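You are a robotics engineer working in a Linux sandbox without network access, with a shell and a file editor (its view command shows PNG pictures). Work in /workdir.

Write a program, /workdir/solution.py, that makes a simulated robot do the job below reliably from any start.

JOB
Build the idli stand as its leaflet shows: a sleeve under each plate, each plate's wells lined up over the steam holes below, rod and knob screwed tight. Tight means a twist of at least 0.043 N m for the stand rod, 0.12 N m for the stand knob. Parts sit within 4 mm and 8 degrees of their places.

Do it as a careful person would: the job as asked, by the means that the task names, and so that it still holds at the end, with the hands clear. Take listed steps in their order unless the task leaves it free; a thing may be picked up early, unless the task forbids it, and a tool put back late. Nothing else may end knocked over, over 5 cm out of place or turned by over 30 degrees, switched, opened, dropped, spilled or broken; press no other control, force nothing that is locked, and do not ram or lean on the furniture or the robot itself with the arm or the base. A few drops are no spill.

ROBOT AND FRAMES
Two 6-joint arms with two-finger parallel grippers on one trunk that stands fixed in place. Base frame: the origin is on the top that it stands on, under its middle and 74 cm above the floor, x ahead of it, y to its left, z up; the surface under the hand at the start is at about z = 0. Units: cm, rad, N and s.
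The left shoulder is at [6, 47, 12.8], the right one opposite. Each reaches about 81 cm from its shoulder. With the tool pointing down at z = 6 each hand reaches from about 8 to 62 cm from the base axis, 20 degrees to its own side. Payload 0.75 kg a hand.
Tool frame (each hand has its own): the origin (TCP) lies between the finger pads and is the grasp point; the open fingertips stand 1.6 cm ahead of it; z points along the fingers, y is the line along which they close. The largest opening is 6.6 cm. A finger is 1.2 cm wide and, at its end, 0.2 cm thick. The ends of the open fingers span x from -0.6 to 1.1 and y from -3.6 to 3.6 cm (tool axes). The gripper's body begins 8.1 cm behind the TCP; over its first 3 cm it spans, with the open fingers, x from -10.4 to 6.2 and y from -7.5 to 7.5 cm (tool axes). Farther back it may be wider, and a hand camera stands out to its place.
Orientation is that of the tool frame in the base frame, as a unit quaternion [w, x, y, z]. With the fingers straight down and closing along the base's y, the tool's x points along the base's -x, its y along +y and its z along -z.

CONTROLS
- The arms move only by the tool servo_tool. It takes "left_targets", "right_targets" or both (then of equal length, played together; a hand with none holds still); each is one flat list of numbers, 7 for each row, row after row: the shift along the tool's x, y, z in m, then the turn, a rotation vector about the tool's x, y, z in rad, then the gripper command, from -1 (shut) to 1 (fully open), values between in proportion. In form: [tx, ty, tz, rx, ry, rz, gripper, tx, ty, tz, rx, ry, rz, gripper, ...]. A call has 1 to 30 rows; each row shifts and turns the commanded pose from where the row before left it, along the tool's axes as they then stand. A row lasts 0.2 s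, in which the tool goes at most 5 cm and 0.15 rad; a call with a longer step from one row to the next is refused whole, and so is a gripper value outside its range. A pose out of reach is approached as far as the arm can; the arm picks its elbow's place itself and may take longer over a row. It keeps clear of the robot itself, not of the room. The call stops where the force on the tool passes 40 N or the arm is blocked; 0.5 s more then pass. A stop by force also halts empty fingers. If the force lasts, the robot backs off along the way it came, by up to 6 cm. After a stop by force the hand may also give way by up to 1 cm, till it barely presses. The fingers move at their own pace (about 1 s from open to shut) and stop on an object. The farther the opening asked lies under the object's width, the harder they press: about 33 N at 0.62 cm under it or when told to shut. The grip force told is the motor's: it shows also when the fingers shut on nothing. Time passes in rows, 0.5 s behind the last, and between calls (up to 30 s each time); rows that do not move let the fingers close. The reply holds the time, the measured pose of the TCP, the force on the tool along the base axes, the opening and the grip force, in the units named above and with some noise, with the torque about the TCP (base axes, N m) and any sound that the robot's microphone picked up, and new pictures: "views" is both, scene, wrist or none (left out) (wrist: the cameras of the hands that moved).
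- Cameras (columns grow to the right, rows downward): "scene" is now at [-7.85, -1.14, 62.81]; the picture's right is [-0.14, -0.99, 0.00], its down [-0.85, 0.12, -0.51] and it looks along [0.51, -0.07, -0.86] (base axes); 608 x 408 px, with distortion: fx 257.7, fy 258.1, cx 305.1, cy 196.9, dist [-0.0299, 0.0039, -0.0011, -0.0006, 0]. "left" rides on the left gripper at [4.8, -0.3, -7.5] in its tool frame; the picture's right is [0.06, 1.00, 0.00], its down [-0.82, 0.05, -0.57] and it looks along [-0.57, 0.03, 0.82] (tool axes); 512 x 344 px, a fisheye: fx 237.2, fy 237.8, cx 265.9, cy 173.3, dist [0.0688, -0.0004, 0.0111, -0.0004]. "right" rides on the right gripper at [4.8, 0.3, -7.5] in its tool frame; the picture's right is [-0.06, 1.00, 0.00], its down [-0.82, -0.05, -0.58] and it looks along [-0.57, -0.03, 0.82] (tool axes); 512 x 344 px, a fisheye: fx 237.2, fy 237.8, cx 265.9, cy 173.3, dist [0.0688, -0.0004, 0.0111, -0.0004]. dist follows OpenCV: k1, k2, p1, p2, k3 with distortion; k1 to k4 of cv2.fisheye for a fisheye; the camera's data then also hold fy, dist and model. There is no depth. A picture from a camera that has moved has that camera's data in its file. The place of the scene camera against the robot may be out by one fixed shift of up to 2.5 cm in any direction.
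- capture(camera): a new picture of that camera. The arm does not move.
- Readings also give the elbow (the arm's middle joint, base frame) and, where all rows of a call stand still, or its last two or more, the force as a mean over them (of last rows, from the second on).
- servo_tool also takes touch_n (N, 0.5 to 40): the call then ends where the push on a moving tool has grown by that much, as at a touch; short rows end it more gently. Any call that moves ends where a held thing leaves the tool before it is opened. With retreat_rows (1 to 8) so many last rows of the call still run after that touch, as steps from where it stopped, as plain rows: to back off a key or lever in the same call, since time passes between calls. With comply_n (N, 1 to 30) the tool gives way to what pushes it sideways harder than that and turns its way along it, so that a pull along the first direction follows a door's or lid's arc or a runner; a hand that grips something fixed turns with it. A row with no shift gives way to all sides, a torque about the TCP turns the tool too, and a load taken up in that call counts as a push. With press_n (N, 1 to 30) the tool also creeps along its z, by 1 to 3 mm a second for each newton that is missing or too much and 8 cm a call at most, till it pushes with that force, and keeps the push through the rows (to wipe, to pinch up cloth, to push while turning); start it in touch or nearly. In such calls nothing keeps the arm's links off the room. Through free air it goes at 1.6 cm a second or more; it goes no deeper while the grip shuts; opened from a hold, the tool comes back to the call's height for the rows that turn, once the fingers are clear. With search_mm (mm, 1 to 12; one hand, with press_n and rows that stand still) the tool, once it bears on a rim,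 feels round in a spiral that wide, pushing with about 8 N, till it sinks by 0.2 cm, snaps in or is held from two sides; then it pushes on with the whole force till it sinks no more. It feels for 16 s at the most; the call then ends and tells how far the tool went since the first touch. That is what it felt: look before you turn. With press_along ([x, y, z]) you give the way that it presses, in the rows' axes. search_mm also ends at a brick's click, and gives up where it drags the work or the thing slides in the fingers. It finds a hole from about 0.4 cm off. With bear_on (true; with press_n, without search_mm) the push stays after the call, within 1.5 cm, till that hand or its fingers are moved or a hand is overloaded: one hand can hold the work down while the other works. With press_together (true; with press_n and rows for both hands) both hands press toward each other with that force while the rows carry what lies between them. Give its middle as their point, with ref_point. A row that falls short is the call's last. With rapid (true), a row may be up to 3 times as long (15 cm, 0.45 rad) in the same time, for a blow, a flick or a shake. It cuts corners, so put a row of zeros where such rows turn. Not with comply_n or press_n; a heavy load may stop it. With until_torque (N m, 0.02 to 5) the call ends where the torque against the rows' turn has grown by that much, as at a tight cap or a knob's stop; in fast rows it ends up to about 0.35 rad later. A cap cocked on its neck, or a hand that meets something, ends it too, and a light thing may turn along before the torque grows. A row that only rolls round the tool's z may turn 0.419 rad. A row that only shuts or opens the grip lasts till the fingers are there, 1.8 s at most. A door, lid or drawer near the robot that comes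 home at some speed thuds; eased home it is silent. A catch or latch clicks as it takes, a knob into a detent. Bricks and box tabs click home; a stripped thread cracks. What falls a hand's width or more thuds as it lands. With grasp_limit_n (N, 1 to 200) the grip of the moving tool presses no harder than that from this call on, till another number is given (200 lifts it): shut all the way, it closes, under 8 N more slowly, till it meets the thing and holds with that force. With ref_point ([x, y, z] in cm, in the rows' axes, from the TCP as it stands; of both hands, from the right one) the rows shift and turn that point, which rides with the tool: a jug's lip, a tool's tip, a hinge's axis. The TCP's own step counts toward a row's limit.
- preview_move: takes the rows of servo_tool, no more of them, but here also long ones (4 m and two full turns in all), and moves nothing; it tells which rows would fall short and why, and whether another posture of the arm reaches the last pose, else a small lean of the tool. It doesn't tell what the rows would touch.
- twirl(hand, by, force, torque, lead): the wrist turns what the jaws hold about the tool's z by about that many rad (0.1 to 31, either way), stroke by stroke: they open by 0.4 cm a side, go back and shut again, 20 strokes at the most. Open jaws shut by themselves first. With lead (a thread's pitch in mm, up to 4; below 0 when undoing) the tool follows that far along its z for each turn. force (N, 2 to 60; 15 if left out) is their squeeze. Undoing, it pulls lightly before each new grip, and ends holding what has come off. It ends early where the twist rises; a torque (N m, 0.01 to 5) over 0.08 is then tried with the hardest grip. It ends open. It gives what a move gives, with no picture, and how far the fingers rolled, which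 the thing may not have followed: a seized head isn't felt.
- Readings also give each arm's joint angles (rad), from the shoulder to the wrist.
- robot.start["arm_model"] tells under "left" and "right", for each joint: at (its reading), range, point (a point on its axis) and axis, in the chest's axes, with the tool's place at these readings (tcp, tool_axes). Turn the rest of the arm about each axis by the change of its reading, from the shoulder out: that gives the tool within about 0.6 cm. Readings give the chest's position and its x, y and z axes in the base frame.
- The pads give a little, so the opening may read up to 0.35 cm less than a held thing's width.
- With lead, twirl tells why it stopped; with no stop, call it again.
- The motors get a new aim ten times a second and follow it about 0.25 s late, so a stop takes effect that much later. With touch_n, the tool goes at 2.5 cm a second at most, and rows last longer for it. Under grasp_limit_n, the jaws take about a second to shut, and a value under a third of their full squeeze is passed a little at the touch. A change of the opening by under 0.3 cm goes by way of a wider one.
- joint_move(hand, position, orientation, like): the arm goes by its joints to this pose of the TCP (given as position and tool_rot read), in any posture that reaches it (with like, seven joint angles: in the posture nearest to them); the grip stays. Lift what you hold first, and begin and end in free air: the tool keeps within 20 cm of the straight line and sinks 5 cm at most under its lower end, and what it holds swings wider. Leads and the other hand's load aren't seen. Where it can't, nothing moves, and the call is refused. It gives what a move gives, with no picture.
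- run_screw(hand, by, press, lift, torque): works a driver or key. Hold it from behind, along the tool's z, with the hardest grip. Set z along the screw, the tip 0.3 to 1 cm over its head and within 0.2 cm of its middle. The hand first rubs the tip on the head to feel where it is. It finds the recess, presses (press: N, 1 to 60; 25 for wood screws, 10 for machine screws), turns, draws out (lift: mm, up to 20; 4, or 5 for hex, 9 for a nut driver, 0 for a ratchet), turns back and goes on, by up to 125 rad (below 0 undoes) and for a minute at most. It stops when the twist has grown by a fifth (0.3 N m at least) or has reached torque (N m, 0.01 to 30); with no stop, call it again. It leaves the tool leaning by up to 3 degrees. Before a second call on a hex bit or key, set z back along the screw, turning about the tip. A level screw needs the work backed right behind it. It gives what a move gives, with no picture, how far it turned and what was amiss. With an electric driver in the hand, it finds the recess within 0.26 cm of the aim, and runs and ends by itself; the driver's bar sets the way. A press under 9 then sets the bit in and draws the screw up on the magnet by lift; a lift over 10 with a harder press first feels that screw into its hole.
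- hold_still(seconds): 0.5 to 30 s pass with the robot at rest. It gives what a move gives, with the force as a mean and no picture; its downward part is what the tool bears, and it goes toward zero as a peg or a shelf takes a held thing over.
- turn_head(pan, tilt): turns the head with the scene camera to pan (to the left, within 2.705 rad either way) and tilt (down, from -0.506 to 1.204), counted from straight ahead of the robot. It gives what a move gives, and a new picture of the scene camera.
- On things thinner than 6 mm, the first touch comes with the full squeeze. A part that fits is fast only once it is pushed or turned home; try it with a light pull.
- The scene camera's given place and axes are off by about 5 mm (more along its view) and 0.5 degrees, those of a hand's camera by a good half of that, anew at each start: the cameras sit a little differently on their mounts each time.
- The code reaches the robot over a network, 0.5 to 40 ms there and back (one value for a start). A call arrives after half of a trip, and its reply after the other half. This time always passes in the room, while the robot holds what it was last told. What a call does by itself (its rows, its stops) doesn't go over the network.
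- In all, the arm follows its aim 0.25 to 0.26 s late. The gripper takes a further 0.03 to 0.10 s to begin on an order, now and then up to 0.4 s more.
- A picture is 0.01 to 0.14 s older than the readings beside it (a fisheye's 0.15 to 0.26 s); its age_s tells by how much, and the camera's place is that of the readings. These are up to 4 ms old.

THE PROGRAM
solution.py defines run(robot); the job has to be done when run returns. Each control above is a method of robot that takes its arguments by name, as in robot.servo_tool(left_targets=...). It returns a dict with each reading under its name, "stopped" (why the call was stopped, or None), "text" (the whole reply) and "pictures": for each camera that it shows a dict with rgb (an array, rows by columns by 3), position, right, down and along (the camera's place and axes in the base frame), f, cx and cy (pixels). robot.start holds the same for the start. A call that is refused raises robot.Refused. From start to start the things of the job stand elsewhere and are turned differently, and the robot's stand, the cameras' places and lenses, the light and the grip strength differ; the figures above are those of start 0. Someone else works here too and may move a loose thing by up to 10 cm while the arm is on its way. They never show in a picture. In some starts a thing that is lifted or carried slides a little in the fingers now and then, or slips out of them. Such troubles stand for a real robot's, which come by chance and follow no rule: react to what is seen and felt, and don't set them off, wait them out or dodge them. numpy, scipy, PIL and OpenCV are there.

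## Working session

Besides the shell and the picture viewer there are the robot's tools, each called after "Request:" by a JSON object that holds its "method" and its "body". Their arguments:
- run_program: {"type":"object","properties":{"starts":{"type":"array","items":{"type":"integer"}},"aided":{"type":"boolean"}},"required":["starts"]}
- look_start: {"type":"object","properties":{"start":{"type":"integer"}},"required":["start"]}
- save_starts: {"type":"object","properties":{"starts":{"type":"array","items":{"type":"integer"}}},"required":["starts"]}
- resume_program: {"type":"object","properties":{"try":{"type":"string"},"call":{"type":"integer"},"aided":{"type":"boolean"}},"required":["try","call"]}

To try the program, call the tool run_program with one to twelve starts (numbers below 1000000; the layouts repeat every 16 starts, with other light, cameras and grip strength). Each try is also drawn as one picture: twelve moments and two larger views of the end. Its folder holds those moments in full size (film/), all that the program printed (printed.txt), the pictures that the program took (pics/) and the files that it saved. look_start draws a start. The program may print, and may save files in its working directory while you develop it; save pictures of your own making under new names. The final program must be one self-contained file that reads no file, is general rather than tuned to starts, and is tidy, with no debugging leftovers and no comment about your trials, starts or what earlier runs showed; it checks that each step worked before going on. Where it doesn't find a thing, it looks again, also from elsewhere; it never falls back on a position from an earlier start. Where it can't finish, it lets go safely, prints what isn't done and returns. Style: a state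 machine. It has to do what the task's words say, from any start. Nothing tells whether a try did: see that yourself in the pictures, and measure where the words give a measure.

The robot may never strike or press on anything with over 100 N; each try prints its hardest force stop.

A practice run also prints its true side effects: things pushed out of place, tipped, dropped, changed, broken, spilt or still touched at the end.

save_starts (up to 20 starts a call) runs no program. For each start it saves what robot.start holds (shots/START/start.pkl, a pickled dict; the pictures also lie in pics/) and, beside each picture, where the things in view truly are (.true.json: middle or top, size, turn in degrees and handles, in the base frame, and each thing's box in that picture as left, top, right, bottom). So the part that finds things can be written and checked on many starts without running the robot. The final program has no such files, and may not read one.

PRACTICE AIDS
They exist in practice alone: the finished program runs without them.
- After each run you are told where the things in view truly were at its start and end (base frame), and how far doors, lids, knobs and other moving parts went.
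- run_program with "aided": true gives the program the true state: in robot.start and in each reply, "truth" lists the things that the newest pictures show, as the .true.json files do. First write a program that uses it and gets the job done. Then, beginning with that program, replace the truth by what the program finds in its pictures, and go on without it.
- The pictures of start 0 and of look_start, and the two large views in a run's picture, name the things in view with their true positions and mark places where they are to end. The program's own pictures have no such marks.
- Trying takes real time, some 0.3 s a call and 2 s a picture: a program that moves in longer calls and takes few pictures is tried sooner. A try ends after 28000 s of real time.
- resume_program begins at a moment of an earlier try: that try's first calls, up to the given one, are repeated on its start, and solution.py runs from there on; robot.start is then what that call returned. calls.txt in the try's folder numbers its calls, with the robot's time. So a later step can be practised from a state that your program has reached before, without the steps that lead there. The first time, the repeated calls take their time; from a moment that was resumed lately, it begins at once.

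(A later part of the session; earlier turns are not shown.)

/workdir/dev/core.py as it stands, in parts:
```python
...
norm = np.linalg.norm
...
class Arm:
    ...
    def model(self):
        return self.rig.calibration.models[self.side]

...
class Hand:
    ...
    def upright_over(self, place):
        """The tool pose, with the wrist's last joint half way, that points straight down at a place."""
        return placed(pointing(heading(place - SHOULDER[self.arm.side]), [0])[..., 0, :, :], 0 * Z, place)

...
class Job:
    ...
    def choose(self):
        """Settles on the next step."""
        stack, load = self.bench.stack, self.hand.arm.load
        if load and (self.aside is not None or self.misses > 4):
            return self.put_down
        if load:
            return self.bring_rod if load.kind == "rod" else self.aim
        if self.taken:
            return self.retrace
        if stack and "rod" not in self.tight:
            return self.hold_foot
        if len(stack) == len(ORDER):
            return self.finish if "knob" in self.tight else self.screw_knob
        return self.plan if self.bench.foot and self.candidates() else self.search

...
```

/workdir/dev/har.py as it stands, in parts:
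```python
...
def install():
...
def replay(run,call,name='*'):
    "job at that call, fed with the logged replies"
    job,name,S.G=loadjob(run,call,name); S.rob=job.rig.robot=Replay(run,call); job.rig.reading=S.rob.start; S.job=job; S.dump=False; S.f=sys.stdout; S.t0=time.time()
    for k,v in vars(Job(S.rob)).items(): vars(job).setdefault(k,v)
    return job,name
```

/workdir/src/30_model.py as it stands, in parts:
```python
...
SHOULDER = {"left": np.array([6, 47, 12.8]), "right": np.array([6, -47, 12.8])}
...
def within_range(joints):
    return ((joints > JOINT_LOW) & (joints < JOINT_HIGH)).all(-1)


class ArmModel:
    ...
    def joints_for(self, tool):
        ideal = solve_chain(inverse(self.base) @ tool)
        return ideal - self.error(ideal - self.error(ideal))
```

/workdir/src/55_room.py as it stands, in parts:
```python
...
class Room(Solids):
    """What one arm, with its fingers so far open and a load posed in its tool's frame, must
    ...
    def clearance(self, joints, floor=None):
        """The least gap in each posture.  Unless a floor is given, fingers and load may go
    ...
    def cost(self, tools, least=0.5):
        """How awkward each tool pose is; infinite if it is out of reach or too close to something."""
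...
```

View /workdir/runs/042_start23/film.png

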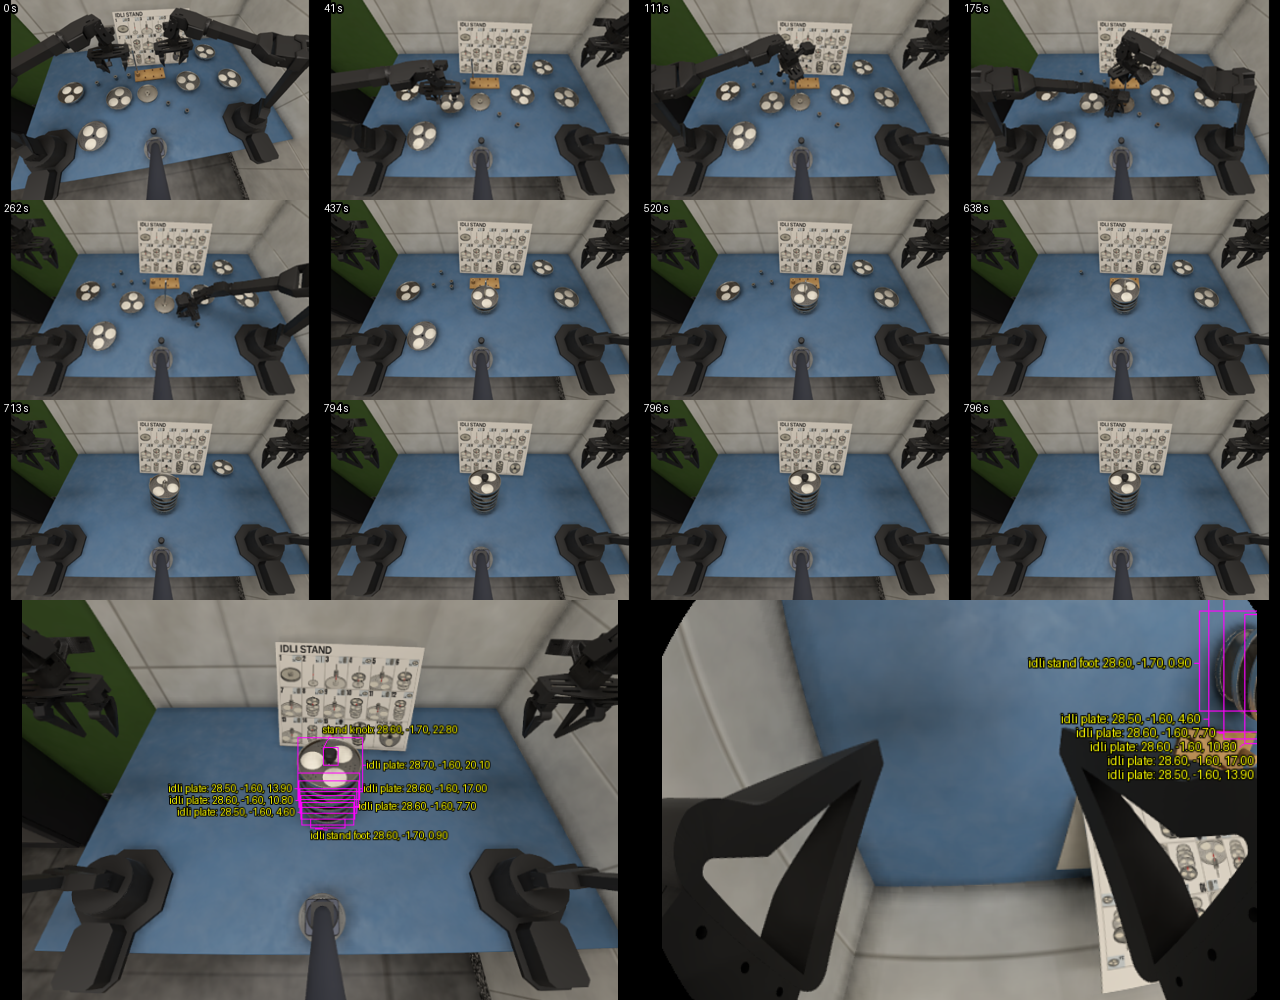

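```bash
cd /workdir; grep -n "class Room" -A75 src/*; grep -n "def upright_over" -B2 -A12 src/75*; grep -n "def find_knob" -A22 src/75*; grep -n "def find_rod_top" -A25 src/75*; cat dev/rp.py; grep -n "def solve\|def reach\|def margins\|def posture" -A25 src/60*
```

```text
src/55_room.py:48:class Room(Solids):
src/55_room.py-49-    """What one arm, with its fingers so far open and a load posed in its tool's frame, must
src/55_room.py-50-    keep clear of: the things, the other arm and the table."""
src/55_room.py-51-
src/55_room.py-52-    def __init__(self, arm, things, opening, load=None):
src/55_room.py-53-        super().__init__(things)
src/55_room.py-54-        self.model, self.balls, self.start = arm.model, hand_balls(opening, load), arm.joints
src/55_room.py-55-        self.low = len(self.balls) - len(PALM_BALLS) - 4
src/55_room.py-56-        other = arm.other
src/55_room.py-57-        self.other = arm_balls(other.model, other.joints, hand_balls(other.opening, other.load))
src/55_room.py-58-
src/55_room.py-59-    def beside(self, points):
src/55_room.py-60-        """How far points are from the other arm."""
src/55_room.py-61-        return (cdist(points.reshape(-1, 3), self.other[0]) - self.other[1]).min(1).reshape(points.shape[:-1])
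src/55_room.py-62-
src/55_room.py-63-    def clearance(self, joints, floor=None):
src/55_room.py-64-        """The least gap in each posture.  Unless a floor is given, fingers and load may go
src/55_room.py-65-        down to the table."""
src/55_room.py-66-        middles, radii = arm_balls(self.model, joints, self.balls)
src/55_room.py-67-        over = middles[..., 2] - (floor or 0)
src/55_room.py-68-        if floor is None:
src/55_room.py-69-            over[..., :self.low] += 3
src/55_room.py-70-        return (np.min([self.gaps(middles), over, self.beside(middles) - 1], 0) - radii).min(-1)
src/55_room.py-71-
src/55_room.py-72-    def cost(self, tools, least=0.5):
src/55_room.py-73-        """How awkward each tool pose is; infinite if it is out of reach or too close to something."""
src/55_room.py-74-        joints = self.model.joints_for(tools)
src/55_room.py-75-        cost, reached = np.full(joints.shape[:-1], np.inf), within_range(joints)
src/55_room.py-76-        if reached.any():
src/55_room.py-77-            gap = self.clearance(joints[reached])
src/55_room.py-78-            cost[reached] = np.where(gap > least, strain(joints[reached]) + 3 * np.exp(least - gap), np.inf)
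src/55_room.py-79-        return cost
src/55_room.py-80-
src/55_room.py-81-    def detour(self, tools):
src/55_room.py-82-        """A cost for how far the arm has to go to each pose."""
src/55_room.py-83-        return 0.02 * np.nan_to_num(sweep(self.start, self.model.joints_for(tools)))
src/55_room.py-84-
src/55_room.py-85-    def sees(self, tools, points, size):
src/55_room.py-86-        """From which tool poses the camera shows all these points of a thing of this size."""
src/55_room.py-87-        eye = self.model.mount[:3, 3]
src/55_room.py-88-        rays = carry(inverse(tools), points) - eye
src/55_room.py-89-        reach, rays = norm(rays, axis=-1, keepdims=True), unit(rays)
src/55_room.py-90-        local = rays @ self.model.mount[:3, :3]
src/55_room.py-91-        framed = (local[..., 2] > 0.64) & (abs(local[..., 1]) < 0.56)
src/55_room.py-92-        middles, radii = self.balls[:-len(PALM_BALLS), :3] - eye, self.balls[:-len(PALM_BALLS), 3]
src/55_room.py-93-        nearest = np.clip(rays @ middles.T, 0, reach)[..., None] * rays[..., None, :]
src/55_room.py-94-        shown = (framed & (norm(nearest - middles, axis=-1) > radii).all(-1)).all(-1)
src/55_room.py-95-        eyes = carry(tools[shown], eye)
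src/55_room.py-96-        lines = np.linspace(points[0] + size * unit(eyes - points[0]), eyes, 24)
src/55_room.py-97-        shown[shown] = np.minimum(self.gaps(lines), self.beside(lines)).min(0) > 0.2 if len(eyes) else False
src/55_room.py-98-        return shown
src/55_room.py-99-
src/55_room.py-100-    def route(self, goal, margin):
src/55_room.py-101-        """Postures that lead to a goal with a margin, which may shrink toward the ends."""
src/55_room.py-102-        start, floor = self.start, KNOB_HEIGHT
src/55_room.py-103-        ends = np.array([start, goal])
src/55_room.py-104-        tight = self.clearance(ends, floor)
src/55_room.py-105-
src/55_room.py-106-        def is_free(postures):
src/55_room.py-107-            eased = tight[:, None] - 0.15 + 0.12 * np.maximum(sweep(ends[:, None], postures) - 4, 0)
src/55_room.py-108-            return self.clearance(postures, floor) >= np.minimum(margin, eased.min(0))
src/55_room.py-109-
src/55_room.py-110-        tools, chance = self.model.tool(ends), np.random.default_rng(0)
src/55_room.py-111-        asides = [self.model.joints_for(move) for by in (4, 8, 14)
src/55_room.py-112-                  for move in (raised(tools, by), tools @ pose(-by * Z))]
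src/55_room.py-113-        for spread, margin in ((0.25, margin), (0.45, margin), (0.7, margin), (0.4, margin / 2)):
src/55_room.py-114-            shares = np.clip(chance.uniform(-0.2, 1.2, (160, 1)), 0, 1)
src/55_room.py-115-            nodes = np.vstack(asides + [start + shares * (goal - start) + chance.normal(0, spread, (160, 6))])
src/55_room.py-116-            nodes = nodes[within_range(nodes)]
src/55_room.py-117-            nodes = np.vstack([ends, nodes[is_free(nodes)]])
src/55_room.py-118-            lengths, checked = sweep(nodes[:, None], nodes) + 12, set()
src/55_room.py-119-            for _ in range(250):
src/55_room.py-120-                before = dijkstra(lengths, indices=1, return_predecessors=True)[1]
src/55_room.py-121-                way = [0]
src/55_room.py-122-                while before[way[-1]] >= 0:
src/55_room.py-123-                    way.append(before[way[-1]])
208-        return hold
209-
210:    def upright_over(self, place):
211-        """The tool pose, with the wrist's last joint half way, that points straight down at a place."""
212-        return placed(pointing(heading(place - SHOULDER[self.arm.side]), [0])[..., 0, :, :], 0 * Z, place)
213-
214-    def straddle(self, place):
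215-        """Comes straight down till the open fingers stand round a screw."""
216-        self.go(self.upright_over(place + 4 * Z))
217-        self.arm.home_in(self.upright_over(place), 0 * Z, 0.1, (2.3, 1, 0))
218-        self.arm.rest()
219-
220-    def wind_back(self, kind, place):
221-        """Opens the fingers round a screw and turns the wrist back for a new stroke."""
222-        arm = self.arm
153:    def find_knob(self, knob):
154-        """Measures the knob that sits on the rod, and so the place of the stand."""
155-        views = self.views_near(self.upright_over(knob.place + 7 * Z), knob.middle + 0.8 * Z, 1.5)
156-        fits = (seek(view, knob_outline, knob.pose, upright_within(0.45, 0.3)) for view in views)
157-        place = pinpoint(knob.place, fits, "the knob")
158-        self.bench.move_stand(place)
159-        return place
160-
161-    def find_seated(self, part):
162-        """Matches the part that was last put on the stand; looks from up to three sides."""
163-        top = carry(part.pose, ROD_LENGTH * Z)
164-        if part.kind == "rod":
165-            views = self.views_near(self.upright_over(top + 4 * Z), top, 1)
166-        elif part.kind == "plate":
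167-            views = self.views_of(part.place + np.array([PLATE_FLOOR * Z, *WELLS]), 19, (12, 25, 0), 4)
168-        else:
169-            views = self.views_of(part.place + np.outer([2.4, 0.5], Z), 15, (25, 38, 12), 3)
170-        for view in itertools.islice(views, 3):
171-            if part.kind == "rod":
172-                fits = [seek_thin(view, mounted(stub_outline, pose(ROD_LENGTH * Z)), part.pose)]
173-            elif part.kind == "plate":
174-                fits = find_plates(view.without(self.bench.stack[:1]), around(part.place, 9), height=part.place[2])
175-            else:
125:    def find_rod_top(self, tool):
126-        """Measures the top of the rod that stands in the foot, and so the place of the stand."""
127-        bench = self.bench
128-        below = bench.stack[-1] if len(bench.stack) > 1 else bench.foot
129-        bare = bench.rod_top[2] - STUB_LENGTH - below.place[2] - 2.9
130-        top = self.find_stub(tool, bench.rod_top, np.clip(bare, 0, 2.5))
131-        bench.move_stand(top)
132-        return top
133-
134-    def match_below(self, view, part, gap):
135-        """Matches a part where it was, and so far under the load in case it hangs from that."""
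136-        guesses = part.pose, shifted(part.pose, self.held.place - gap * Z - part.place)
137-        return max((seek(view, OUTLINES[part.kind], guess, upright_within(0.5, 0.3, 2 * DEG)) for guess in guesses),
138-                   key=lambda fit: fit.quality)
139-
140-    def find_hole(self):
141-        """Measures the tip of the rod in the fingers and the hole of the foot in one picture.
142-        Tells whether the tip has caught in the hole, so that the foot hangs on the rod."""
143-        view, foot = self.look(exact=True), self.bench.foot
144-        fit = self.match_below(view, foot, SEATS[0])
145-        if fit.quality < 0.45:
146-            raise Trouble("the foot is not where it was")
147-        caught = self.held.place[2] - fit.pose[2, 3] < BOSS_TOP + 1
148-        if not caught:
149-            fit = seek(view, boss_outline, fit.pose, upright_within(0.1, 0.05))
150-            self.bench.move_stand(view.on_level(carry(fit.pose, BOSS_TOP * Z), foot.place[2] + BOSS_TOP))
"rp.py RUN call:state ... : replay single states with the present code"
import sys; sys.path.insert(0,'/workdir/dev')
from har import *
install()
for a in sys.argv[2:]:
    c,n=a.split(':'); job,name=replay(int(sys.argv[1]),int(c),n); t=time.time()
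    try: getattr(job,name)()
    except (Stop,AssertionError,Trouble,KeyError) as e: print('   end',S.rob.n,repr(e))
    print('   cpu %.1f'%(time.time()-t))
```

```bash
cd /workdir; cat src/60*; ls src
```

```text
# --------------------------------------------------------------------------------------- arms

class Rig:
    """The robot with its latest readings."""

    def __init__(self, robot):
        self.robot, self.reading = robot, robot.start
        self.calibration = Calibration()
        self.arms = [Arm(self, side) for side in SHOULDER]

    def call(self, control, **arguments):
        try:
            reply = getattr(self.robot, control)(**arguments)
        except self.robot.Refused as refusal:
            raise Trouble(f"{control} was refused: {refusal}") from refusal
        if "left_position" in reply:
            self.reading = reply
        return reply

    def scene_view(self):
        view = View(self.call("capture", camera="scene")["pictures"]["scene"])
        view.pose = self.calibration.scene_pose(view.told)
        return view


class Arm:
    """Moves one arm.  A path is a list of joint readings that the arm is to pass."""

    PLAY, PLAY_PER_TORQUE = np.array([3, 2, 2, 3, 4, 3]) * 1e-3, 2.2e-3

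    def __init__(self, rig, side):
        self.rig, self.side = rig, side
        self.aim = self.told            # the commanded pose, seen from the shoulder
        self.bias = np.zeros(6)         # lead of the command over a joint that friction does not hold
        self.span = FULL_OPENING        # the commanded opening
        self.load = None                # what the fingers hold, posed in the tool's frame
        self.parted = 0 * Z             # where the last load was when it left them

    def read(self, name):
        return self.rig.reading[f"{self.side}_{name}"]

    @property
    def other(self):
        return next(arm for arm in self.rig.arms if arm is not self)

    @property
    def told(self):
        return pose(self.read("position") - SHOULDER[self.side],
                    Rotation.from_quat(np.roll(self.read("tool_rot"), -1)).as_matrix())

    @property
    def joints(self):
        return solve_chain(self.told)

    @property
    def model(self):
        return self.rig.calibration.models[self.side]

    @property
    def tool(self):
        return self.model.tool(self.joints)

    @property
    def opening(self):
        return self.read("grip_width")

    def unload(self):
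        if self.load:
            self.parted, self.load = carry(self.tool, self.load.place), None

    def run_rows(self, steps, **options):
        """Runs nudges of the commanded pose, one to a row; tells whether the torque stopped them."""
        grip = np.full((len(steps), 1), 2 * self.span / FULL_OPENING - 1)
        rows = np.hstack([steps[:, 3:] / 100, steps[:, :3], grip])
        for first in range(0, len(rows), 30):
            targets = {f"{self.side}_targets": rows[first:first + 30].ravel().tolist()}
            reply = self.rig.call("servo_tool", **targets, **options)
            stop = reply["stopped"] or next((key for key in reply if "out of reach" in key), None)
            if stop:
                self.aim, self.bias = self.told, np.zeros(6)
                if "until_torque" in options and "torque" in stop:
                    return True
                if "left the tool" in stop:
                    self.unload()
                raise Trouble(f"the {self.side} arm stopped: {stop}")
            for step in steps[first:first + 30]:
                self.aim = self.aim @ nudge(step)
        return False

    def view(self, exact):
        """Takes a picture with the arm's camera; for an exact one the arm first comes to rest."""
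        if exact:
            self.run_rows(np.zeros((1, 6)), views="wrist")
        reply = self.rig.reading if exact else self.rig.call("capture", camera=self.side)
        view = View(reply["pictures"][self.side])
        view.arm, view.joints = self.side, self.joints
        view.pose = self.model.camera(view.joints)
        for hull in finger_hulls(self.opening):
            view.cover(carry(inverse(self.model.mount), hull))
        return view

    def set_opening(self, span, force=200, then=np.zeros((0, 6))):
        self.span = span
        self.run_rows(np.vstack([np.zeros(6), then]), grasp_limit_n=force)

    def rest(self):
        """Takes the lead off the command, so that no other joint creeps while the wrist rolls."""
        self.run_rows(np.array(split(nudge_of(inverse(self.aim) @ chain(self.joints + self.bias)[2]))))

    def follow(self, path, speed, free=True):
        """Runs along a path at so many cm a second and eases into its end.  Friction makes each
        joint trail its command, so the command leads by as much; moves in free air teach the rest."""
        path = np.vstack([self.joints, path])
        fine = np.vstack([np.linspace(a, b, 12, endpoint=False) for a, b in zip(path, path[1:])] + [path[-1]])
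        tools = chain(fine)[2]
        steps = nudge_of(inverse(tools[:-1]) @ tools[1:])
        cost = np.max([norm(steps[:, 3:], axis=1) / (0.2 * speed), abs(np.diff(fine, axis=0)).max(1) / 0.2,
                       norm(steps[:, :3], axis=1) / min(0.13, 0.012 * speed)], 0)
        spent = np.r_[0, np.cumsum(cost + 1e-9)]
        pace = np.ones(int(spent[-1] + 2.1))
        pace[-2:] = 0.65, 0.25
        marks = np.r_[0, np.cumsum(pace) / pace.sum() * spent[-1]]
        rows = np.stack([np.interp(marks, spent, column) for column in fine.T], 1)
        lead = np.sign(np.diff(rows, axis=0)) * (self.PLAY + self.PLAY_PER_TORQUE * abs(weight_on(rows[1:])))
        moving, commanded = np.ptp(rows, axis=0) > 0.0005, solve_chain(self.aim)
        aims = chain(np.where(moving | np.isnan(commanded), rows[1:] + self.bias + lead, commanded))[2]
        steps = nudge_of(inverse(np.concatenate([[self.aim], aims[:-1]])) @ aims)
        self.run_rows(np.vstack([split(step) for step in steps]))
        if free:
            self.bias = self.bias + 0.6 * np.clip(path[-1] - self.joints, -0.02, 0.02) * moving

    def slide(self, goal, speed=8.0, free=True):
        """Goes along a straight line to a true pose."""
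        start = self.tool
        way = turn_of(goal[:3, :3] @ start[:3, :3].T)
        count = int(max(norm(goal[:3, 3] - start[:3, 3]) / 1.5, norm(way) / 0.1)) + 1
        share = np.linspace(0, 1, count + 1)[1:, None]
        path = self.model.joints_for(pose(start[:3, 3] + share * (goal[:3, 3] - start[:3, 3]),
                                          turn(share * way) @ start[:3, :3]))
        if np.isnan(path).any():
            raise Trouble("a pose is out of reach")
        self.follow(path, speed, free)

    def home_in(self, goal, point, tolerance, heights=(1.1, 0)):
        """Comes down over a pose in short steps, and again while a point of the tool ends beside its place."""
        for _ in range(4):
            for height in heights:
                self.slide(raised(goal, height), 6)
            if apart(carry(self.tool, point), carry(goal, point)) < tolerance:
                return
            heights, tolerance = (2.3, 1.0, 0), 1.25 * tolerance

    def travel(self, goal, things, margin=2.5):
        """Goes round the things to a true pose."""
        joints = self.model.joints_for(goal)
        if np.isnan(joints).any():
            raise Trouble("a pose is out of reach")
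        if sweep(self.joints, joints) > 1:
            room = Room(self, things, max(self.span, self.opening), self.load)
            for posture in room.route(joints, margin):
                self.follow([posture], 23)


def rolling(angle, advance=0.0, rate=0.41):
    """Nudges that turn the tool about its z, by so many rad a row."""
    count = int(abs(angle) / rate) + 1
    return np.tile(np.r_[0, 0, angle, 0, 0, advance] / count, (count, 1))


def split(step):
    """A nudge as so many equal ones as the robot's limits for a row call for."""
    parts = int(max(norm(step[:3]) / 0.145, norm(step[3:]) / 4.8)) + 1
    return [np.r_[step[:3], turn(-step[:3] * part / parts) @ step[3:]] / parts for part in range(parts)]
10_geometry.py
20_camera.py
30_model.py
40_parts.py
42_things.py
45_finding.py
50_calibration.py
55_room.py
60_arm.py
65_plans.py
70_bench.py
75_skills.py
80_job.py
```

```bash
cd /workdir; cat src/30_model.py; sed -n 1,47p src/55_room.py; cat > /tmp/k.py <<'E'
import sys; sys.path.insert(0,'/workdir/dev')
from har import *
import har
install()
job,name=replay(42,566,'screw_knob')
M=sys.modules[type(job).__module__]
np.set_printoptions(precision=2,suppress=True,linewidth=200)
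bench,knob=job.bench,job.bench.stack[-1]
print(knob.place)
others=[t for t in bench.things if t not in (knob,bench.stack[0])]
for hand in job.hands:
    room=M.Room(hand.arm,others,M.FULL_OPENING)
    for h in (3,4,5,6,7,7.3,8):
        tool=hand.upright_over(knob.place+h*M.Z)
        j=room.model.joints_for(tool[None])
        print(hand.arm.side,h,j[0],M.within_range(j),room.clearance(j) if not np.isnan(j).any() else None, room.cost(tool[None]), np.linalg.norm((knob.place-M.SHOULDER[hand.arm.side])[:2]))
E
OMP_NUM_THREADS=1 python3 /tmp/k.py
```

```text
# ------------------------------------------------------------------------------ arm geometry

UPPER_ARM, FOREARM, HAND = np.hypot(30, 6), 30.0, 19.97
ELBOW_BEND = np.arctan2(6, 30)
DOWN = np.diag([-1.0, 1.0, -1.0])
WRIST_TO_TOOL = about(1, -np.pi / 2) @ DOWN
SHOULDER = {"left": np.array([6, 47, 12.8]), "right": np.array([6, -47, 12.8])}
JOINT_LOW = np.array([-2.9, -1.7, 0.42, -2.6, 0.2, -2.9])
JOINT_HIGH = np.array([2.9, 1.15, 2.9, 2.6, 2.05, 2.9])
CAMERA_MOUNT = {"left": nudge([-0.490, -0.461, 1.459, 4.74, -0.31, -7.45]),
                "right": nudge([-0.468, -0.498, 1.575, 4.74, 0.30, -7.45])}
FULL_OPENING = 6.6


def chain(joints):
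    """Elbow, wrist, tool pose and joint axes of an ideal arm whose shoulder is the origin."""
    q = np.moveaxis(np.asarray(joints, float), -1, 0)
    waist = about(2, q[0])
    elbow = (waist @ about(1, q[1] + ELBOW_BEND - np.pi / 2))[..., 0] * UPPER_ARM
    forearm = waist @ about(1, q[1] + q[2] - np.pi / 2) @ about(0, q[3])
    wrist = elbow + forearm[..., 0] * FOREARM
    hand = forearm @ about(1, q[4]) @ about(0, q[5])
    axes = [waist[..., 2], waist[..., 1], waist[..., 1], forearm[..., 0], forearm[..., 1], hand[..., 0]]
    return elbow, wrist, pose(wrist + hand[..., 0] * HAND, hand @ WRIST_TO_TOOL), np.stack(axes, -2)


def solve_chain(tool):
    """The joints of the ideal arm for a tool pose; not a number where it is out of reach."""
    wrist = tool[..., :3, 3] - tool[..., :3, 2] * HAND
    reach = norm(wrist, axis=-1)
    cosine = (reach ** 2 - UPPER_ARM ** 2 - FOREARM ** 2) / (2 * UPPER_ARM * FOREARM)
    bend = np.where(cosine < 1, np.arccos(np.clip(cosine, -1, 1)), np.nan)
    rise = np.arcsin(wrist[..., 2] / reach) + np.arctan2(FOREARM * np.sin(bend),
                                                         UPPER_ARM + FOREARM * np.cos(bend))
    waist = np.arctan2(wrist[..., 1], wrist[..., 0])
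    forearm = about(2, waist) @ about(1, bend - rise)
    m = np.swapaxes(forearm, -1, -2) @ tool[..., :3, :3] @ WRIST_TO_TOOL.T
    return np.stack([waist, np.pi / 2 - ELBOW_BEND - rise, bend + ELBOW_BEND,
                     np.arctan2(m[..., 1, 0], -m[..., 2, 0]), np.arccos(np.clip(m[..., 0, 0], -1, 1)),
                     np.arctan2(m[..., 0, 1], m[..., 0, 2])], -1)


def weight_on(joints):
    """Roughly the torque (N m) that the arm's own weight puts on each joint."""
    elbow, wrist, tool, axes = chain(joints)
    hand = 0.8 * 0.4 * (tool[..., :3, 3] - wrist)
    forearm = hand + (0.8 + 0.3) * (wrist - elbow)
    whole = forearm + (0.8 + 0.6 + 0.25) * elbow
    levers = np.stack([whole, whole, forearm, hand, hand, hand], -2)
    return 0.0981 * (np.cross(levers, -Z) * axes).sum(-1)


def within_range(joints):
    return ((joints > JOINT_LOW) & (joints < JOINT_HIGH)).all(-1)


class ArmModel:
    """Where tool and camera truly are for given readings.  Its numbers are the joints' offsets
    (6), their give under load (6), the error of the arm's base (6) and of the camera's mount (6)."""

    SPREAD = np.r_[np.array([1.5, 1.2, 1.2, 4, 1.5, 3, 0.01, 0.12, 0.2, 0.7, 0.7, 0.01,
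                             0.3, 0.3, 0.3]) * DEG, 0.5, 0.5, 0.4, [0.3 * DEG] * 3, [0.3] * 3]

    def __init__(self, side, numbers=np.zeros(24)):
        self.side, self.numbers = side, numbers
        self.base = shifted(nudge(numbers[12:18]), SHOULDER[side])
        self.mount = CAMERA_MOUNT[side] @ nudge(numbers[18:])

    def error(self, joints):
        return self.numbers[:6] + self.numbers[6:12] * weight_on(joints)

    def tool(self, joints):
        return self.base @ chain(joints + self.error(joints))[2]

    def camera(self, joints):
        return self.tool(joints) @ self.mount

    def joints_for(self, tool):
        ideal = solve_chain(inverse(self.base) @ tool)
        return ideal - self.error(ideal - self.error(ideal))


# ------------------------------------------------------------------------------ keeping clear
# Arms and what they carry are taken as balls: middle (3) and radius.

FINGER_BALLS = [(0.5, 0.1, 1.15, 0.6), (0.4, 0.3, 0.1, 0.9), (0.35, 0.6, -1.5, 1.4),
                (0.3, 1.0, -3.5, 2.0), (0.3, 1.9, -6.2, 2.9)]
PALM_BALLS = ([(x, y, -9.35, 2.2) for x in (-1.3, 1.3) for y in (-6, -3, 0, 3, 6)]
              + [(4.5, 0, -8.7, 2.6), (-5, 0, -12, 3.0), (-7.2, 0, -12, 3.0), (-9.4, 0, -12, 3.2)]
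              + [(0, 0, z, 3.8) for z in (-13, -17, -20.5)])
PART_BALLS = {
    "sleeve": [(0, 0, z, 1.25) for z in (0.8, 2.0)],
    "knob": [(0, 0, 0.7, 0.9), (0, 0, 2.3, 1.6)],
    "rod": [(0, 0, z, 0.8) for z in np.linspace(0.7, ROD_LENGTH - 0.7, 15)],
    "plate": [(*radius * level(angle)[:2], 1.2, 1.5) for radius, count in ((5.7, 18), (3, 8), (0, 1))
              for angle in np.arange(count) * 2 * np.pi / count],
    "foot": [(*5 * level(angle)[:2], 0.6, 0.95) for angle in np.arange(20) * np.pi / 10],
}
LEVERS = np.array([50, 50, 40, 20, 22, 12])      # about how far a turn of each joint moves the hand


def hand_balls(opening, load=None):
    """The balls of a hand and its load in the tool's frame, those that may touch the table first."""
    balls = [(x, side * (opening / 2 + y), z, r) for x, y, z, r in FINGER_BALLS for side in (-1, 1)]
    if load:
        balls = [(*carry(load.pose, ball[:3]), ball[3]) for ball in PART_BALLS[load.kind]] + balls
    return np.array(balls + PALM_BALLS)


def arm_balls(model, joints, balls):
    """The middles and radii of a hand's balls and of those of its forearm, in the base frame."""
    elbow, wrist, tool, _ = chain(joints + model.error(joints))
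    forearm = elbow[..., None, :] + np.linspace(0, 0.85, 6)[:, None] * (wrist - elbow)[..., None, :]
    return (carry(model.base, np.concatenate([carry(tool, balls[:, :3]), forearm], -2)),
            np.r_[balls[:, 3], 5, [3.6] * 5])


def sweep(start, end):
    return norm((end - start) * LEVERS, axis=-1)


def strain(joints):
    """Grows toward the ends of the joints' ranges."""
    share = (2 * joints - JOINT_LOW - JOINT_HIGH) / (JOINT_HIGH - JOINT_LOW)
    return 2 * (share ** 6).sum(-1) + 0.15 * joints[..., 3] ** 2


[29.25 -1.73 21.2 ]
left 3 [nan nan nan nan nan nan] [False] None [inf] 53.991319365712044
left 4 [nan nan nan nan nan nan] [False] None [inf] 53.991319365712044
left 5 [nan nan nan nan nan nan] [False] None [inf] 53.991319365712044
left 6 [nan nan nan nan nan nan] [False] None [inf] 53.991319365712044
left 7 [nan nan nan nan nan nan] [False] None [inf] 53.991319365712044
left 7.3 [nan nan nan nan nan nan] [False] None [inf] 53.991319365712044
left 8 [nan nan nan nan nan nan] [False] None [inf] 53.991319365712044
right 3 [1.09 0.63 0.57 0.03 1.96 0.01] [ True] [2.03] [2.85] 50.89160838026592
right 4 [1.09 0.67 0.46 0.03 2.03 0.01] [ True] [3.03] [3.89] 50.89160838026592
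right 5 [nan nan nan nan nan nan] [False] None [inf] 50.89160838026592
right 6 [nan nan nan nan nan nan] [False] None [inf] 50.89160838026592
right 7 [nan nan nan nan nan nan] [False] None [inf] 50.89160838026592
right 7.3 [nan nan nan nan nan nan] [False] None [inf] 50.89160838026592
right 8 [nan nan nan nan nan nan] [False] None [inf] 50.89160838026592
```

```bash
cd /workdir; sed -n 1,124p src/75_skills.py; sed -n 176,188p src/75_skills.py; sed -n 250,270p src/75_skills.py; cat src/65_plans.py
```

```text
# ------------------------------------------------------------------------------------- skills

PARKING = {side: placed(pointing(0, [0])[0], 0 * Z, (31, 0.94 * at[1], 29)) for side, at in SHOULDER.items()}
STUB_POINTS = np.array([[0, 0, -0.3], [0, 0, 0.6], [0, 0, -1.8], [0.7, 0, -0.5], [-0.7, 0, -0.5],
                        [0, 0.7, -0.5], [0, -0.7, -0.5]])
PITCH, STROKE = 0.1, 5.4     # of the threads; the angle through which the wrist turns in one go


class Hand:
    """What one arm and its camera do among the things of the bench."""

    def __init__(self, arm, bench):
        self.arm, self.bench = arm, bench

    def go(self, tool, margin=2.5):
        self.arm.travel(tool, self.bench.things, margin)

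    def park(self, margin=2.5):
        if not self.arm.load:
            self.arm.span = FULL_OPENING
        self.go(PARKING[self.arm.side], margin)

    def draw(self, way):
        """Shifts the hand along a vector, as far as the arm can."""
        tools = shifted(self.arm.tool, np.outer([1, 0.7, 0.4], way))
        for tool in tools[within_range(self.arm.model.joints_for(tools))][:1]:
            self.arm.slide(tool, 10)

    def withdraw(self, distance):
        self.draw(-distance * self.arm.tool[:3, 2])

    def let_go(self, kind):
        self.arm.unload()
        self.arm.set_opening(HANDLING[kind].release)
        self.withdraw(9 if kind == "rod" else 6)

    @property
    def held(self):
        """The load with its pose on the bench."""
        return Thing(self.arm.load.kind, self.arm.tool @ self.arm.load.pose)

    def look(self, exact=False):
        """Takes a picture and measures the load in it; returns it with the load left out."""
        arm, load = self.arm, self.arm.load
        view = arm.view(exact)
        if not load:
            return view
        if abs(arm.opening - grip_width(load.kind, load.pose)) > 0.45:
            arm.unload()
            raise Trouble(f"the {load.kind} is not in the fingers")
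        {"plate": self.measure_plate, "rod": self.measure_rod}.get(load.kind, self.measure_load)(view)
        return view.without([self.held])

    def measure_load(self, view):
        """Matches a small part where it was in the fingers, and lower down in case it has slid."""
        arm, load, rated = self.arm, self.arm.load, [(0.3, self.arm.load.pose)]
        for slid in (0, 0.6, 1.2, 1.8):
            hold = inverse(arm.tool) @ raised(self.held.pose, -slid)
            fit = seek(view, mounted(OUTLINES[load.kind], hold), arm.tool, [DEG, 3 * DEG, DEG, 0.25, 0.05, 0.25], 0.5)
            rated.append((fit.quality - 0.06 * (slid > 0), inverse(arm.tool) @ fit.pose @ hold))
        load.pose = max(rated, key=lambda entry: entry[0])[1]

    def measure_rod(self, view):
        """The nearer thread tells how far the rod has slid between the fingers.  Its tip, which shows
        against the foot, tells how it has swung."""
        arm, load = self.arm, self.arm.load
        grip = carry(inverse(load.pose), PAD)[2]
        end = self.held.pose @ (end_over_end(ROD_LENGTH) if grip > ROD_LENGTH / 2 else np.eye(4))
        rod = shifted(self.held.pose, find_thread(view, end, min(grip, ROD_LENGTH - grip)) * end[:3, 2])
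        if apart(rod[:3, 3], self.bench.foot.place) < FOOT_RADIUS - 1.5:
            pad = carry(arm.tool, PAD)
            guesses = [turned(rod, pad, swing * DEG * arm.tool[:3, 1]) for swing in (0, -3, 3, -6, 6)]
            fit = max((seek_thin(view, partial(tip_outline, shaft=1.5), guess, 0.4, 1.8) for guess in guesses),
                      key=lambda fit: fit.quality * fit.shown)
            if fit.quality > 0.55:
                tip = view.on_level(fit.pose[:3, 3], rod[2, 3])
                rod = turned(rod, pad, np.cross(unit(rod[:3, 3] - pad), unit(tip - pad)))
        load.pose = inverse(arm.tool) @ rod

    def measure_plate(self, view):
        """A plate swings and droops about the pinch, which is too thin to tell whether it is there."""
        arm, load = self.arm, self.arm.load
        pinch = carry(inverse(load.pose), PINCH)
        turns = [DEG * (swung * Z + droop * unit(np.cross(Z, pinch)))
                 for swung in np.arange(-21, 22, 1.5) for droop in np.arange(-9, 10, 3)]
        holds = load.pose @ turned(np.eye(4), pinch, turns)
        outline = plate_outline(carry(inverse(self.held.pose), view.eye))
        hold = holds[scores(view, outline, arm.tool @ holds, 3).argmax()]
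        fit = seek(view, mounted(plate_outline, hold), arm.tool, [2 * DEG, 3 * DEG, 2 * DEG, 0.3, 0.2, 0.3])
        if fit.quality > 0.5:
            load.pose = inverse(arm.tool) @ fit.pose @ hold
            return
        pixels = view.project(carry(self.held.pose, circle(PLATE_FLOOR * Z, WELL_OFFSET, 24, EITHER)[:, :3]))
        if (sample(view.blue, pixels) * view.shows(pixels)).mean() > 0.15:
            arm.unload()
        raise Trouble("the plate is not where it should be in the fingers")

    def views_of(self, points, distance, tilts, size):
        """Pictures of some points, each from a new side."""
        tools, cost = vantages(self.arm, self.bench.things, points, distance, tilts, size)
        while np.isfinite(cost).any():
            tool = tools[cost.argmin()]
            self.go(tool)
            yield self.look(exact=True)
            cost = np.where(norm(tools[:, :3, 1] - tool[:3, 1], axis=1) < 0.7, np.inf, cost)

    def views_near(self, tool, place, size):
        """Pictures of a small thing from several sides, with the tool turned as it will be at work."""
        points = place + size * STUB_POINTS
        for viewpoint in sides(self.arm, *viewpoints(self.arm, self.bench.things, tool, points, 1.5 * size), place):
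            self.go(viewpoint)
            if norm((self.arm.tool - viewpoint)[:3, 3]) > 0.7:
                with contextlib.suppress(Trouble):
                    self.arm.slide(viewpoint)
            yield self.look(exact=True)

    def find_stub(self, tool, top, shaft=2.5):
        """Measures the top of the rod, below which so much of its shaft is bare."""
        shape = partial(stub_outline, shaft=shaft)
        fits = (seek_thin(view, shape, pose(top)) for view in self.views_near(tool, top, 1))
        return pinpoint(top, fits, "the top of the rod")

                fits = [seek(view, OUTLINES[part.kind], part.pose, upright_within(0.3, 0.3))]
            for fit in fits:
                if fit.quality > 0.33 and norm(fit.pose[:3, 3] - part.place) < (0.7 if part.small else 1.5):
                    return fit
        return None

    def inspect(self, part, near):
        """Finds a part anew in a picture, from near by or from farther off."""
        mark, found = refit(self.look(exact=near).without(self.bench.stack[:1]), part, 0.3 if near else 0.6)
        if mark < 0.38:
            raise Trouble(f"the {part.kind} is not where it was")
        part.pose = found.pose

    def leave_screw(self, kind):
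        self.arm.set_opening(HANDLING[kind].release, then=rolling(-self.arm.joints[5]))
        self.withdraw(5)

    def back_away(self):
        """Gets clear of whatever the hand or its load may touch."""
        arm = self.arm
        if arm.load:
            self.draw(3 * Z)
        elif Room(arm, self.bench.things, arm.opening).clearance(arm.joints) < 1.5:
            arm.set_opening(min(arm.opening + 1.6, FULL_OPENING))
            self.withdraw(6)


# -------------------------------------------------------------------------------------- plans

PAD, PINCH, TIP = np.array([[0.3, 0, 0.3], [-0.1, 0, 1.65], [1.0, 0, 1.6]])   # points of the fingers
SIGHT = unit(np.array([0, -0.25, 1]))                                        # a ray that clears them


@dataclass
class Handling:
    """How a kind of part is taken and fitted."""
    opening: float           # of the fingers as they come
    width: float             # what they read as they hold it
    release: float           # their opening as they let go
    height: object           # of the grip on the part, or one for each tilt
    tilts: tuple             # of the tool in degrees, the best first
    rim: float = 0.0         # radius of the wall by which it is pinched, if it is
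    mouth: float = 0.0       # height of the lower end of its hole
    entered: float = 0.5     # how far the rod must be in that hole to be sure of it
    falls: tuple = (0.0,)    # how far above its seat it may be let go


HANDLING = {
    "rod": Handling(4.0, 0.7, 3.5, (14, 13.7, 13.2, 13, 11), (12, 16, 20, 24, 29)),
    "sleeve": Handling(4.2, 1.95, 3.6, 1.9, (35, 45, 25, 55, 10), falls=(0.8, 1.6, 2.4, 3.2, 4, 4.8, 5.6, 6.4, 7.2, 8)),
    "knob": Handling(5.0, 2.7, 4.6, 2.45, (30, 20, 40, 55, 5), entered=0.35),
    "plate": Handling(2.0, 0.0, 1.6, 1.55, (30, 20, 40), PLATE_RADIUS - PLATE_WALL / 2, 1.2),
    "foot": Handling(2.0, 0.0, 1.6, 0.45, (35, 25, 45), FOOT_RADIUS - FOOT_WALL / 2),
}
# The grips on a lying part: azimuths from its axis, tilts, and the place on its axis.  The first
# will do to fit it, the others only to put it elsewhere.
ALONG, ACROSS = ((0, np.pi), (-25, -15, -35, 0, 35, 45)), ((np.pi / 2, -np.pi / 2), (0, 25, 45, 55))
LYING_GRIPS = {"sleeve": [(*ALONG, 1.4), (*ACROSS, 1.4)], "knob": [(*ALONG, 2.3), (*ACROSS, 1.6)],
               "rod": [((0,), (-25, -35, -15), 4.5), (*ALONG, 10.5), (*ALONG, 6.0), (*ALONG, 15.0)]}


def grip_width(kind, hold):
    """What the fingers read as they hold a part, by its sides or by its ends."""
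    return HANDLING[kind].width if abs(hold[1, 2]) < 0.7 else 2 * BODIES[kind][0][5] - 0.2


def pointing(azimuths, tilts):
    """Tool poses, by azimuth and tilt, whose fingers lean from straight down toward the azimuth."""
    return pose(axes=about(2, np.asarray(azimuths)[..., None]) @ about(1, -np.array(tilts) * DEG) @ DOWN)


def placed(tools, point, place):
    """The tool poses shifted so that a point of the tool lies at a place."""
    return shifted(tools, place - carry(tools, point))


def backed_off(tools):
    """From where the camera looks at what the fingers are to take."""
    return raised(tools @ pose(-6 * Z), 2)


def grips(part, any_way):
    """The tool poses in which a part can be held, and a cost for each.  The rim of a plate has
    twelve flats, and pinched in the middle of one it does not swing."""
    way, found = HANDLING[part.kind], []
    families = [(AZIMUTHS[1::2] if part.kind == "plate" else AZIMUTHS, way.tilts, way.height)]
    for azimuths, tilts, height in LYING_GRIPS[part.kind][:4 if any_way else 1] if part.lying else families:
        tools, place = pointing(azimuths, tilts), carry(inverse(part.frame) @ part.pose, np.multiply.outer(height, Z))
        if way.rim:
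            tools = np.array([placed(tools, PINCH + side * way.rim * Y, place) for side in (-1, 1)])
            tools = raised(tools, place[2] - carry(tools, TIP)[..., 2])
        else:
            tools = placed(tools, PAD, place)
            lowest = np.minimum(carry(tools, TIP), carry(tools, PINCH))[..., 2] + part.depth
            lack = np.maximum(min(0.5 * part.radius - 0.1, 0.5) - lowest, 0)
            tools = shifted(tools, tools[..., :3, 2] * (lack / tools[..., 2, 2])[..., None])
        liking = np.broadcast_to(0.6 * np.arange(len(tilts)) ** 1.5 + 0.5 * len(found), tools.shape[:-2])
        found.append((part.frame @ tools.reshape(-1, 4, 4), liking.ravel()))
    return [np.concatenate(column) for column in zip(*found)]


def same_grip(part, grip):
    """The grip on a part, as it lies now, that is most like an earlier one."""
    tools, _ = grips(part, any_way=True)
    return tools[norm(nudge_of(inverse(grip) @ tools) * [30, 30, 30, 1, 1, 1], axis=1).argmin()]


def grip_costs(arm, part, things, any_way=False):
    """The grips on a part that an arm can look at, take and lift it from, the best first, and
    their costs.  After a failure chance has a say, so that it is not repeated."""
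    tools, cost = grips(part, any_way)
    room = Room(arm, [thing for thing in things if thing is not part], HANDLING[part.kind].opening)
    stages = np.array([tools, raised(tools, 3), raised(tools, 7), backed_off(tools)])
    cost = cost + room.cost(stages, -0.2 if any_way else 0.3).max(0) + room.detour(tools)
    cost += 3 * ~room.sees(stages[-1], part.middle[None], 3)
    cost += min(part.failures, 2) * np.random.default_rng(part.failures).random(len(cost))
    order = cost.argsort()[:min(np.isfinite(cost).sum(), 60)]
    return tools[order], cost[order]


def ways_up(part, holds):
    """The holds, and for a sleeve that was found lying also the same holds with its ends swapped."""
    return np.array([holds, holds @ end_over_end(SLEEVE_HEIGHT)] if part.kind == "sleeve" and part.lying else [holds])


def free_rests(arm, part, grip, things):
    """Poses on the open table, the best first, in which an arm can put down a part that it holds
    in this grip.  A part that stands on its head is laid on its side."""
    flips = (np.pi / 2, -np.pi / 2) if part.pose[2, 2] < -0.7 else (0,)
    own = inverse(part.frame) @ turned(part.pose, part.middle, np.outer(flips, grip[:3, 1]))
    spots = grid_points((10, 45, -40, 41), 5) + Thing(part.kind, own[0]).depth * Z
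    rests = (pose(spots.reshape(-1, 1, 1, 3), about(2, AZIMUTHS[::2, None])) @ own).reshape(-1, 4, 4)
    room, balls = Room(arm, things, HANDLING[part.kind].release), np.array(PART_BALLS[part.kind])
    gap = room.gaps(carry(rests, balls[:, :3])).min(-1)
    rests, gap = rests[gap > 3], gap[gap > 3]
    tools = rests @ inverse(part.pose) @ grip
    cost = room.cost(np.array([tools, raised(tools, 7)])).max(0) + 20 / gap
    cost += 0.05 * norm(rests[:, :3, 3] - part.place, axis=1)
    return rests[cost.argsort()[:min(np.isfinite(cost).sum(), 16)]]


def fit_costs(arm, kind, holds, seats, entry, things):
    """For each hold on a part and each of its possible seats: the cost of bringing it there from
    the height at which it enters, and how far above the seat it has to be let go."""
    way = HANDLING[kind]
    above = entry - seats[0, 2, 3]
    heights = np.unique([*np.minimum(way.falls, max(above, way.falls[0])), above / 2, above, above + 3.5])[::-1]
    heights = heights[heights >= way.falls[0]]
    tools = raised(seats[:, None] @ inverse(holds)[:, None, None], heights)
    costs = Room(arm, things, way.release).cost(tools, 0.3)
    passed = np.isfinite(costs).cumprod(-1).astype(bool)
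    fall = np.where(passed, heights, np.inf).min(-1)
    cost = np.where(passed, costs, 0).sum(-1) / np.maximum(passed.sum(-1), 1) + 0.6 * np.minimum(fall, 99)
    return np.where(fall <= min(way.falls[-1], max(above, way.falls[0])), cost, np.inf), fall


def vantages(arm, things, points, distance, tilts, size, least=1.5):
    """Tool poses from which an arm's camera looks at the first of these points, and their costs."""
    room, aimed = Room(arm, things, arm.span, arm.load), pointing(AZIMUTHS, tilts)
    tools = np.array([placed(aimed, carry(arm.model.mount, (distance + 3 * step) * SIGHT), points[0])
                      for step in range(3)])
    cost = room.cost(tools, least) + room.detour(tools) + 0.5 * np.arange(len(tilts)) + np.arange(3)[:, None, None]
    return tools.reshape(-1, 4, 4), np.where(room.sees(tools, points, size), cost, np.inf).ravel()


def viewpoints(arm, things, tool, points, size):
    """Poses near a tool pose, and turned much like it, from which the camera sees the points, and their costs."""
    room, steps = Room(arm, things, arm.opening if arm.load else arm.span, arm.load), np.arange(-14, 15, 2)
    moves = np.array(list(itertools.product(steps, steps, (-2, 1, 4), (0, -20, 20, -40, 40))))
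    tools = pose(tool[:3, 3] + moves[:, :3], about(2, moves[:, 3] * DEG) @ tool[:3, :3])
    shown = room.sees(tools, points, size)
    tools, moves = tools[shown], moves[shown]
    rays = carry(tools, arm.model.mount[:3, 3]) - points[0]
    return tools, (room.cost(tools, 1.3) + 0.2 * norm(moves[:, :3], axis=1) + 0.06 * abs(moves[:, 3])
                   + 0.3 * norm(rays, axis=1) + 8 * np.maximum(unit(rays)[:, 2] - 0.65, 0))


def cheapest(choices, cost, what):
    if not np.isfinite(cost).any():
        raise Trouble(f"there is no way to {what}")
    return choices[np.argmin(cost)]


def sides(arm, tools, cost, point):
    """Up to four tool poses that look at a point from different sides, the best two first."""
    rays = unit(carry(tools, arm.model.mount[:3, 3]) - point)
    narrow = 5 / np.sqrt(np.maximum(1 - (rays @ rays.T) ** 2, 1e-9))
    total = cost[:, None] + cost + narrow
    if not (total < 100).any():
        raise Trouble("there is no way to look from two sides")
    order = sorted(np.unravel_index(total.argmin(), total.shape),
                   key=lambda index: sweep(arm.joints, arm.model.joints_for(tools[index])))
    for _ in range(2):
        price = cost + narrow[order].max(0)
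        order += [price.argmin()] if price.min() < 100 else []
    return tools[order]


def intersect(guess, *fits):
    """The point that agrees best with a guess and with two matches, and by how much it misses
    their rays.  A match is surest to the side and vague along its ray."""
    points = [fit.pose[:3, 3] for fit in fits]
    rays = [unit(point - fit.view.eye) for point, fit in zip(points, fits)]
    weights = [np.diag([1.0, 1.0, 4.0])]
    for ray in rays:
        aside = unit(np.cross(ray, Z))
        axes = np.array([aside / 0.04, np.cross(aside, ray) / 0.08, ray / 0.6])
        weights.append(axes.T @ axes)
    best = np.linalg.solve(sum(weights), sum(weight @ point for weight, point in zip(weights, [guess, *points])))
    miss = max(norm(np.cross(best - point, ray)) for point, ray in zip(points, rays))
    return best, miss if norm(np.cross(*rays)) > 0.25 else np.inf


def pinpoint(guess, fits, what):
    """The place of a shape from matches in pictures, which are taken till two of them agree."""
    good = []
    for count, fit in enumerate(itertools.islice(fits, 4)):
        if fit.quality > 0.4 and fit.shown > 0.5:
            place, miss = min((intersect(guess, earlier, fit) for earlier in good),
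                              key=lambda crossing: crossing[1], default=(guess, np.inf))
            if miss < 0.03 + 0.05 * count:
                return place
            good.append(fit)
    raise Trouble(f"{what} is not where it was")
```

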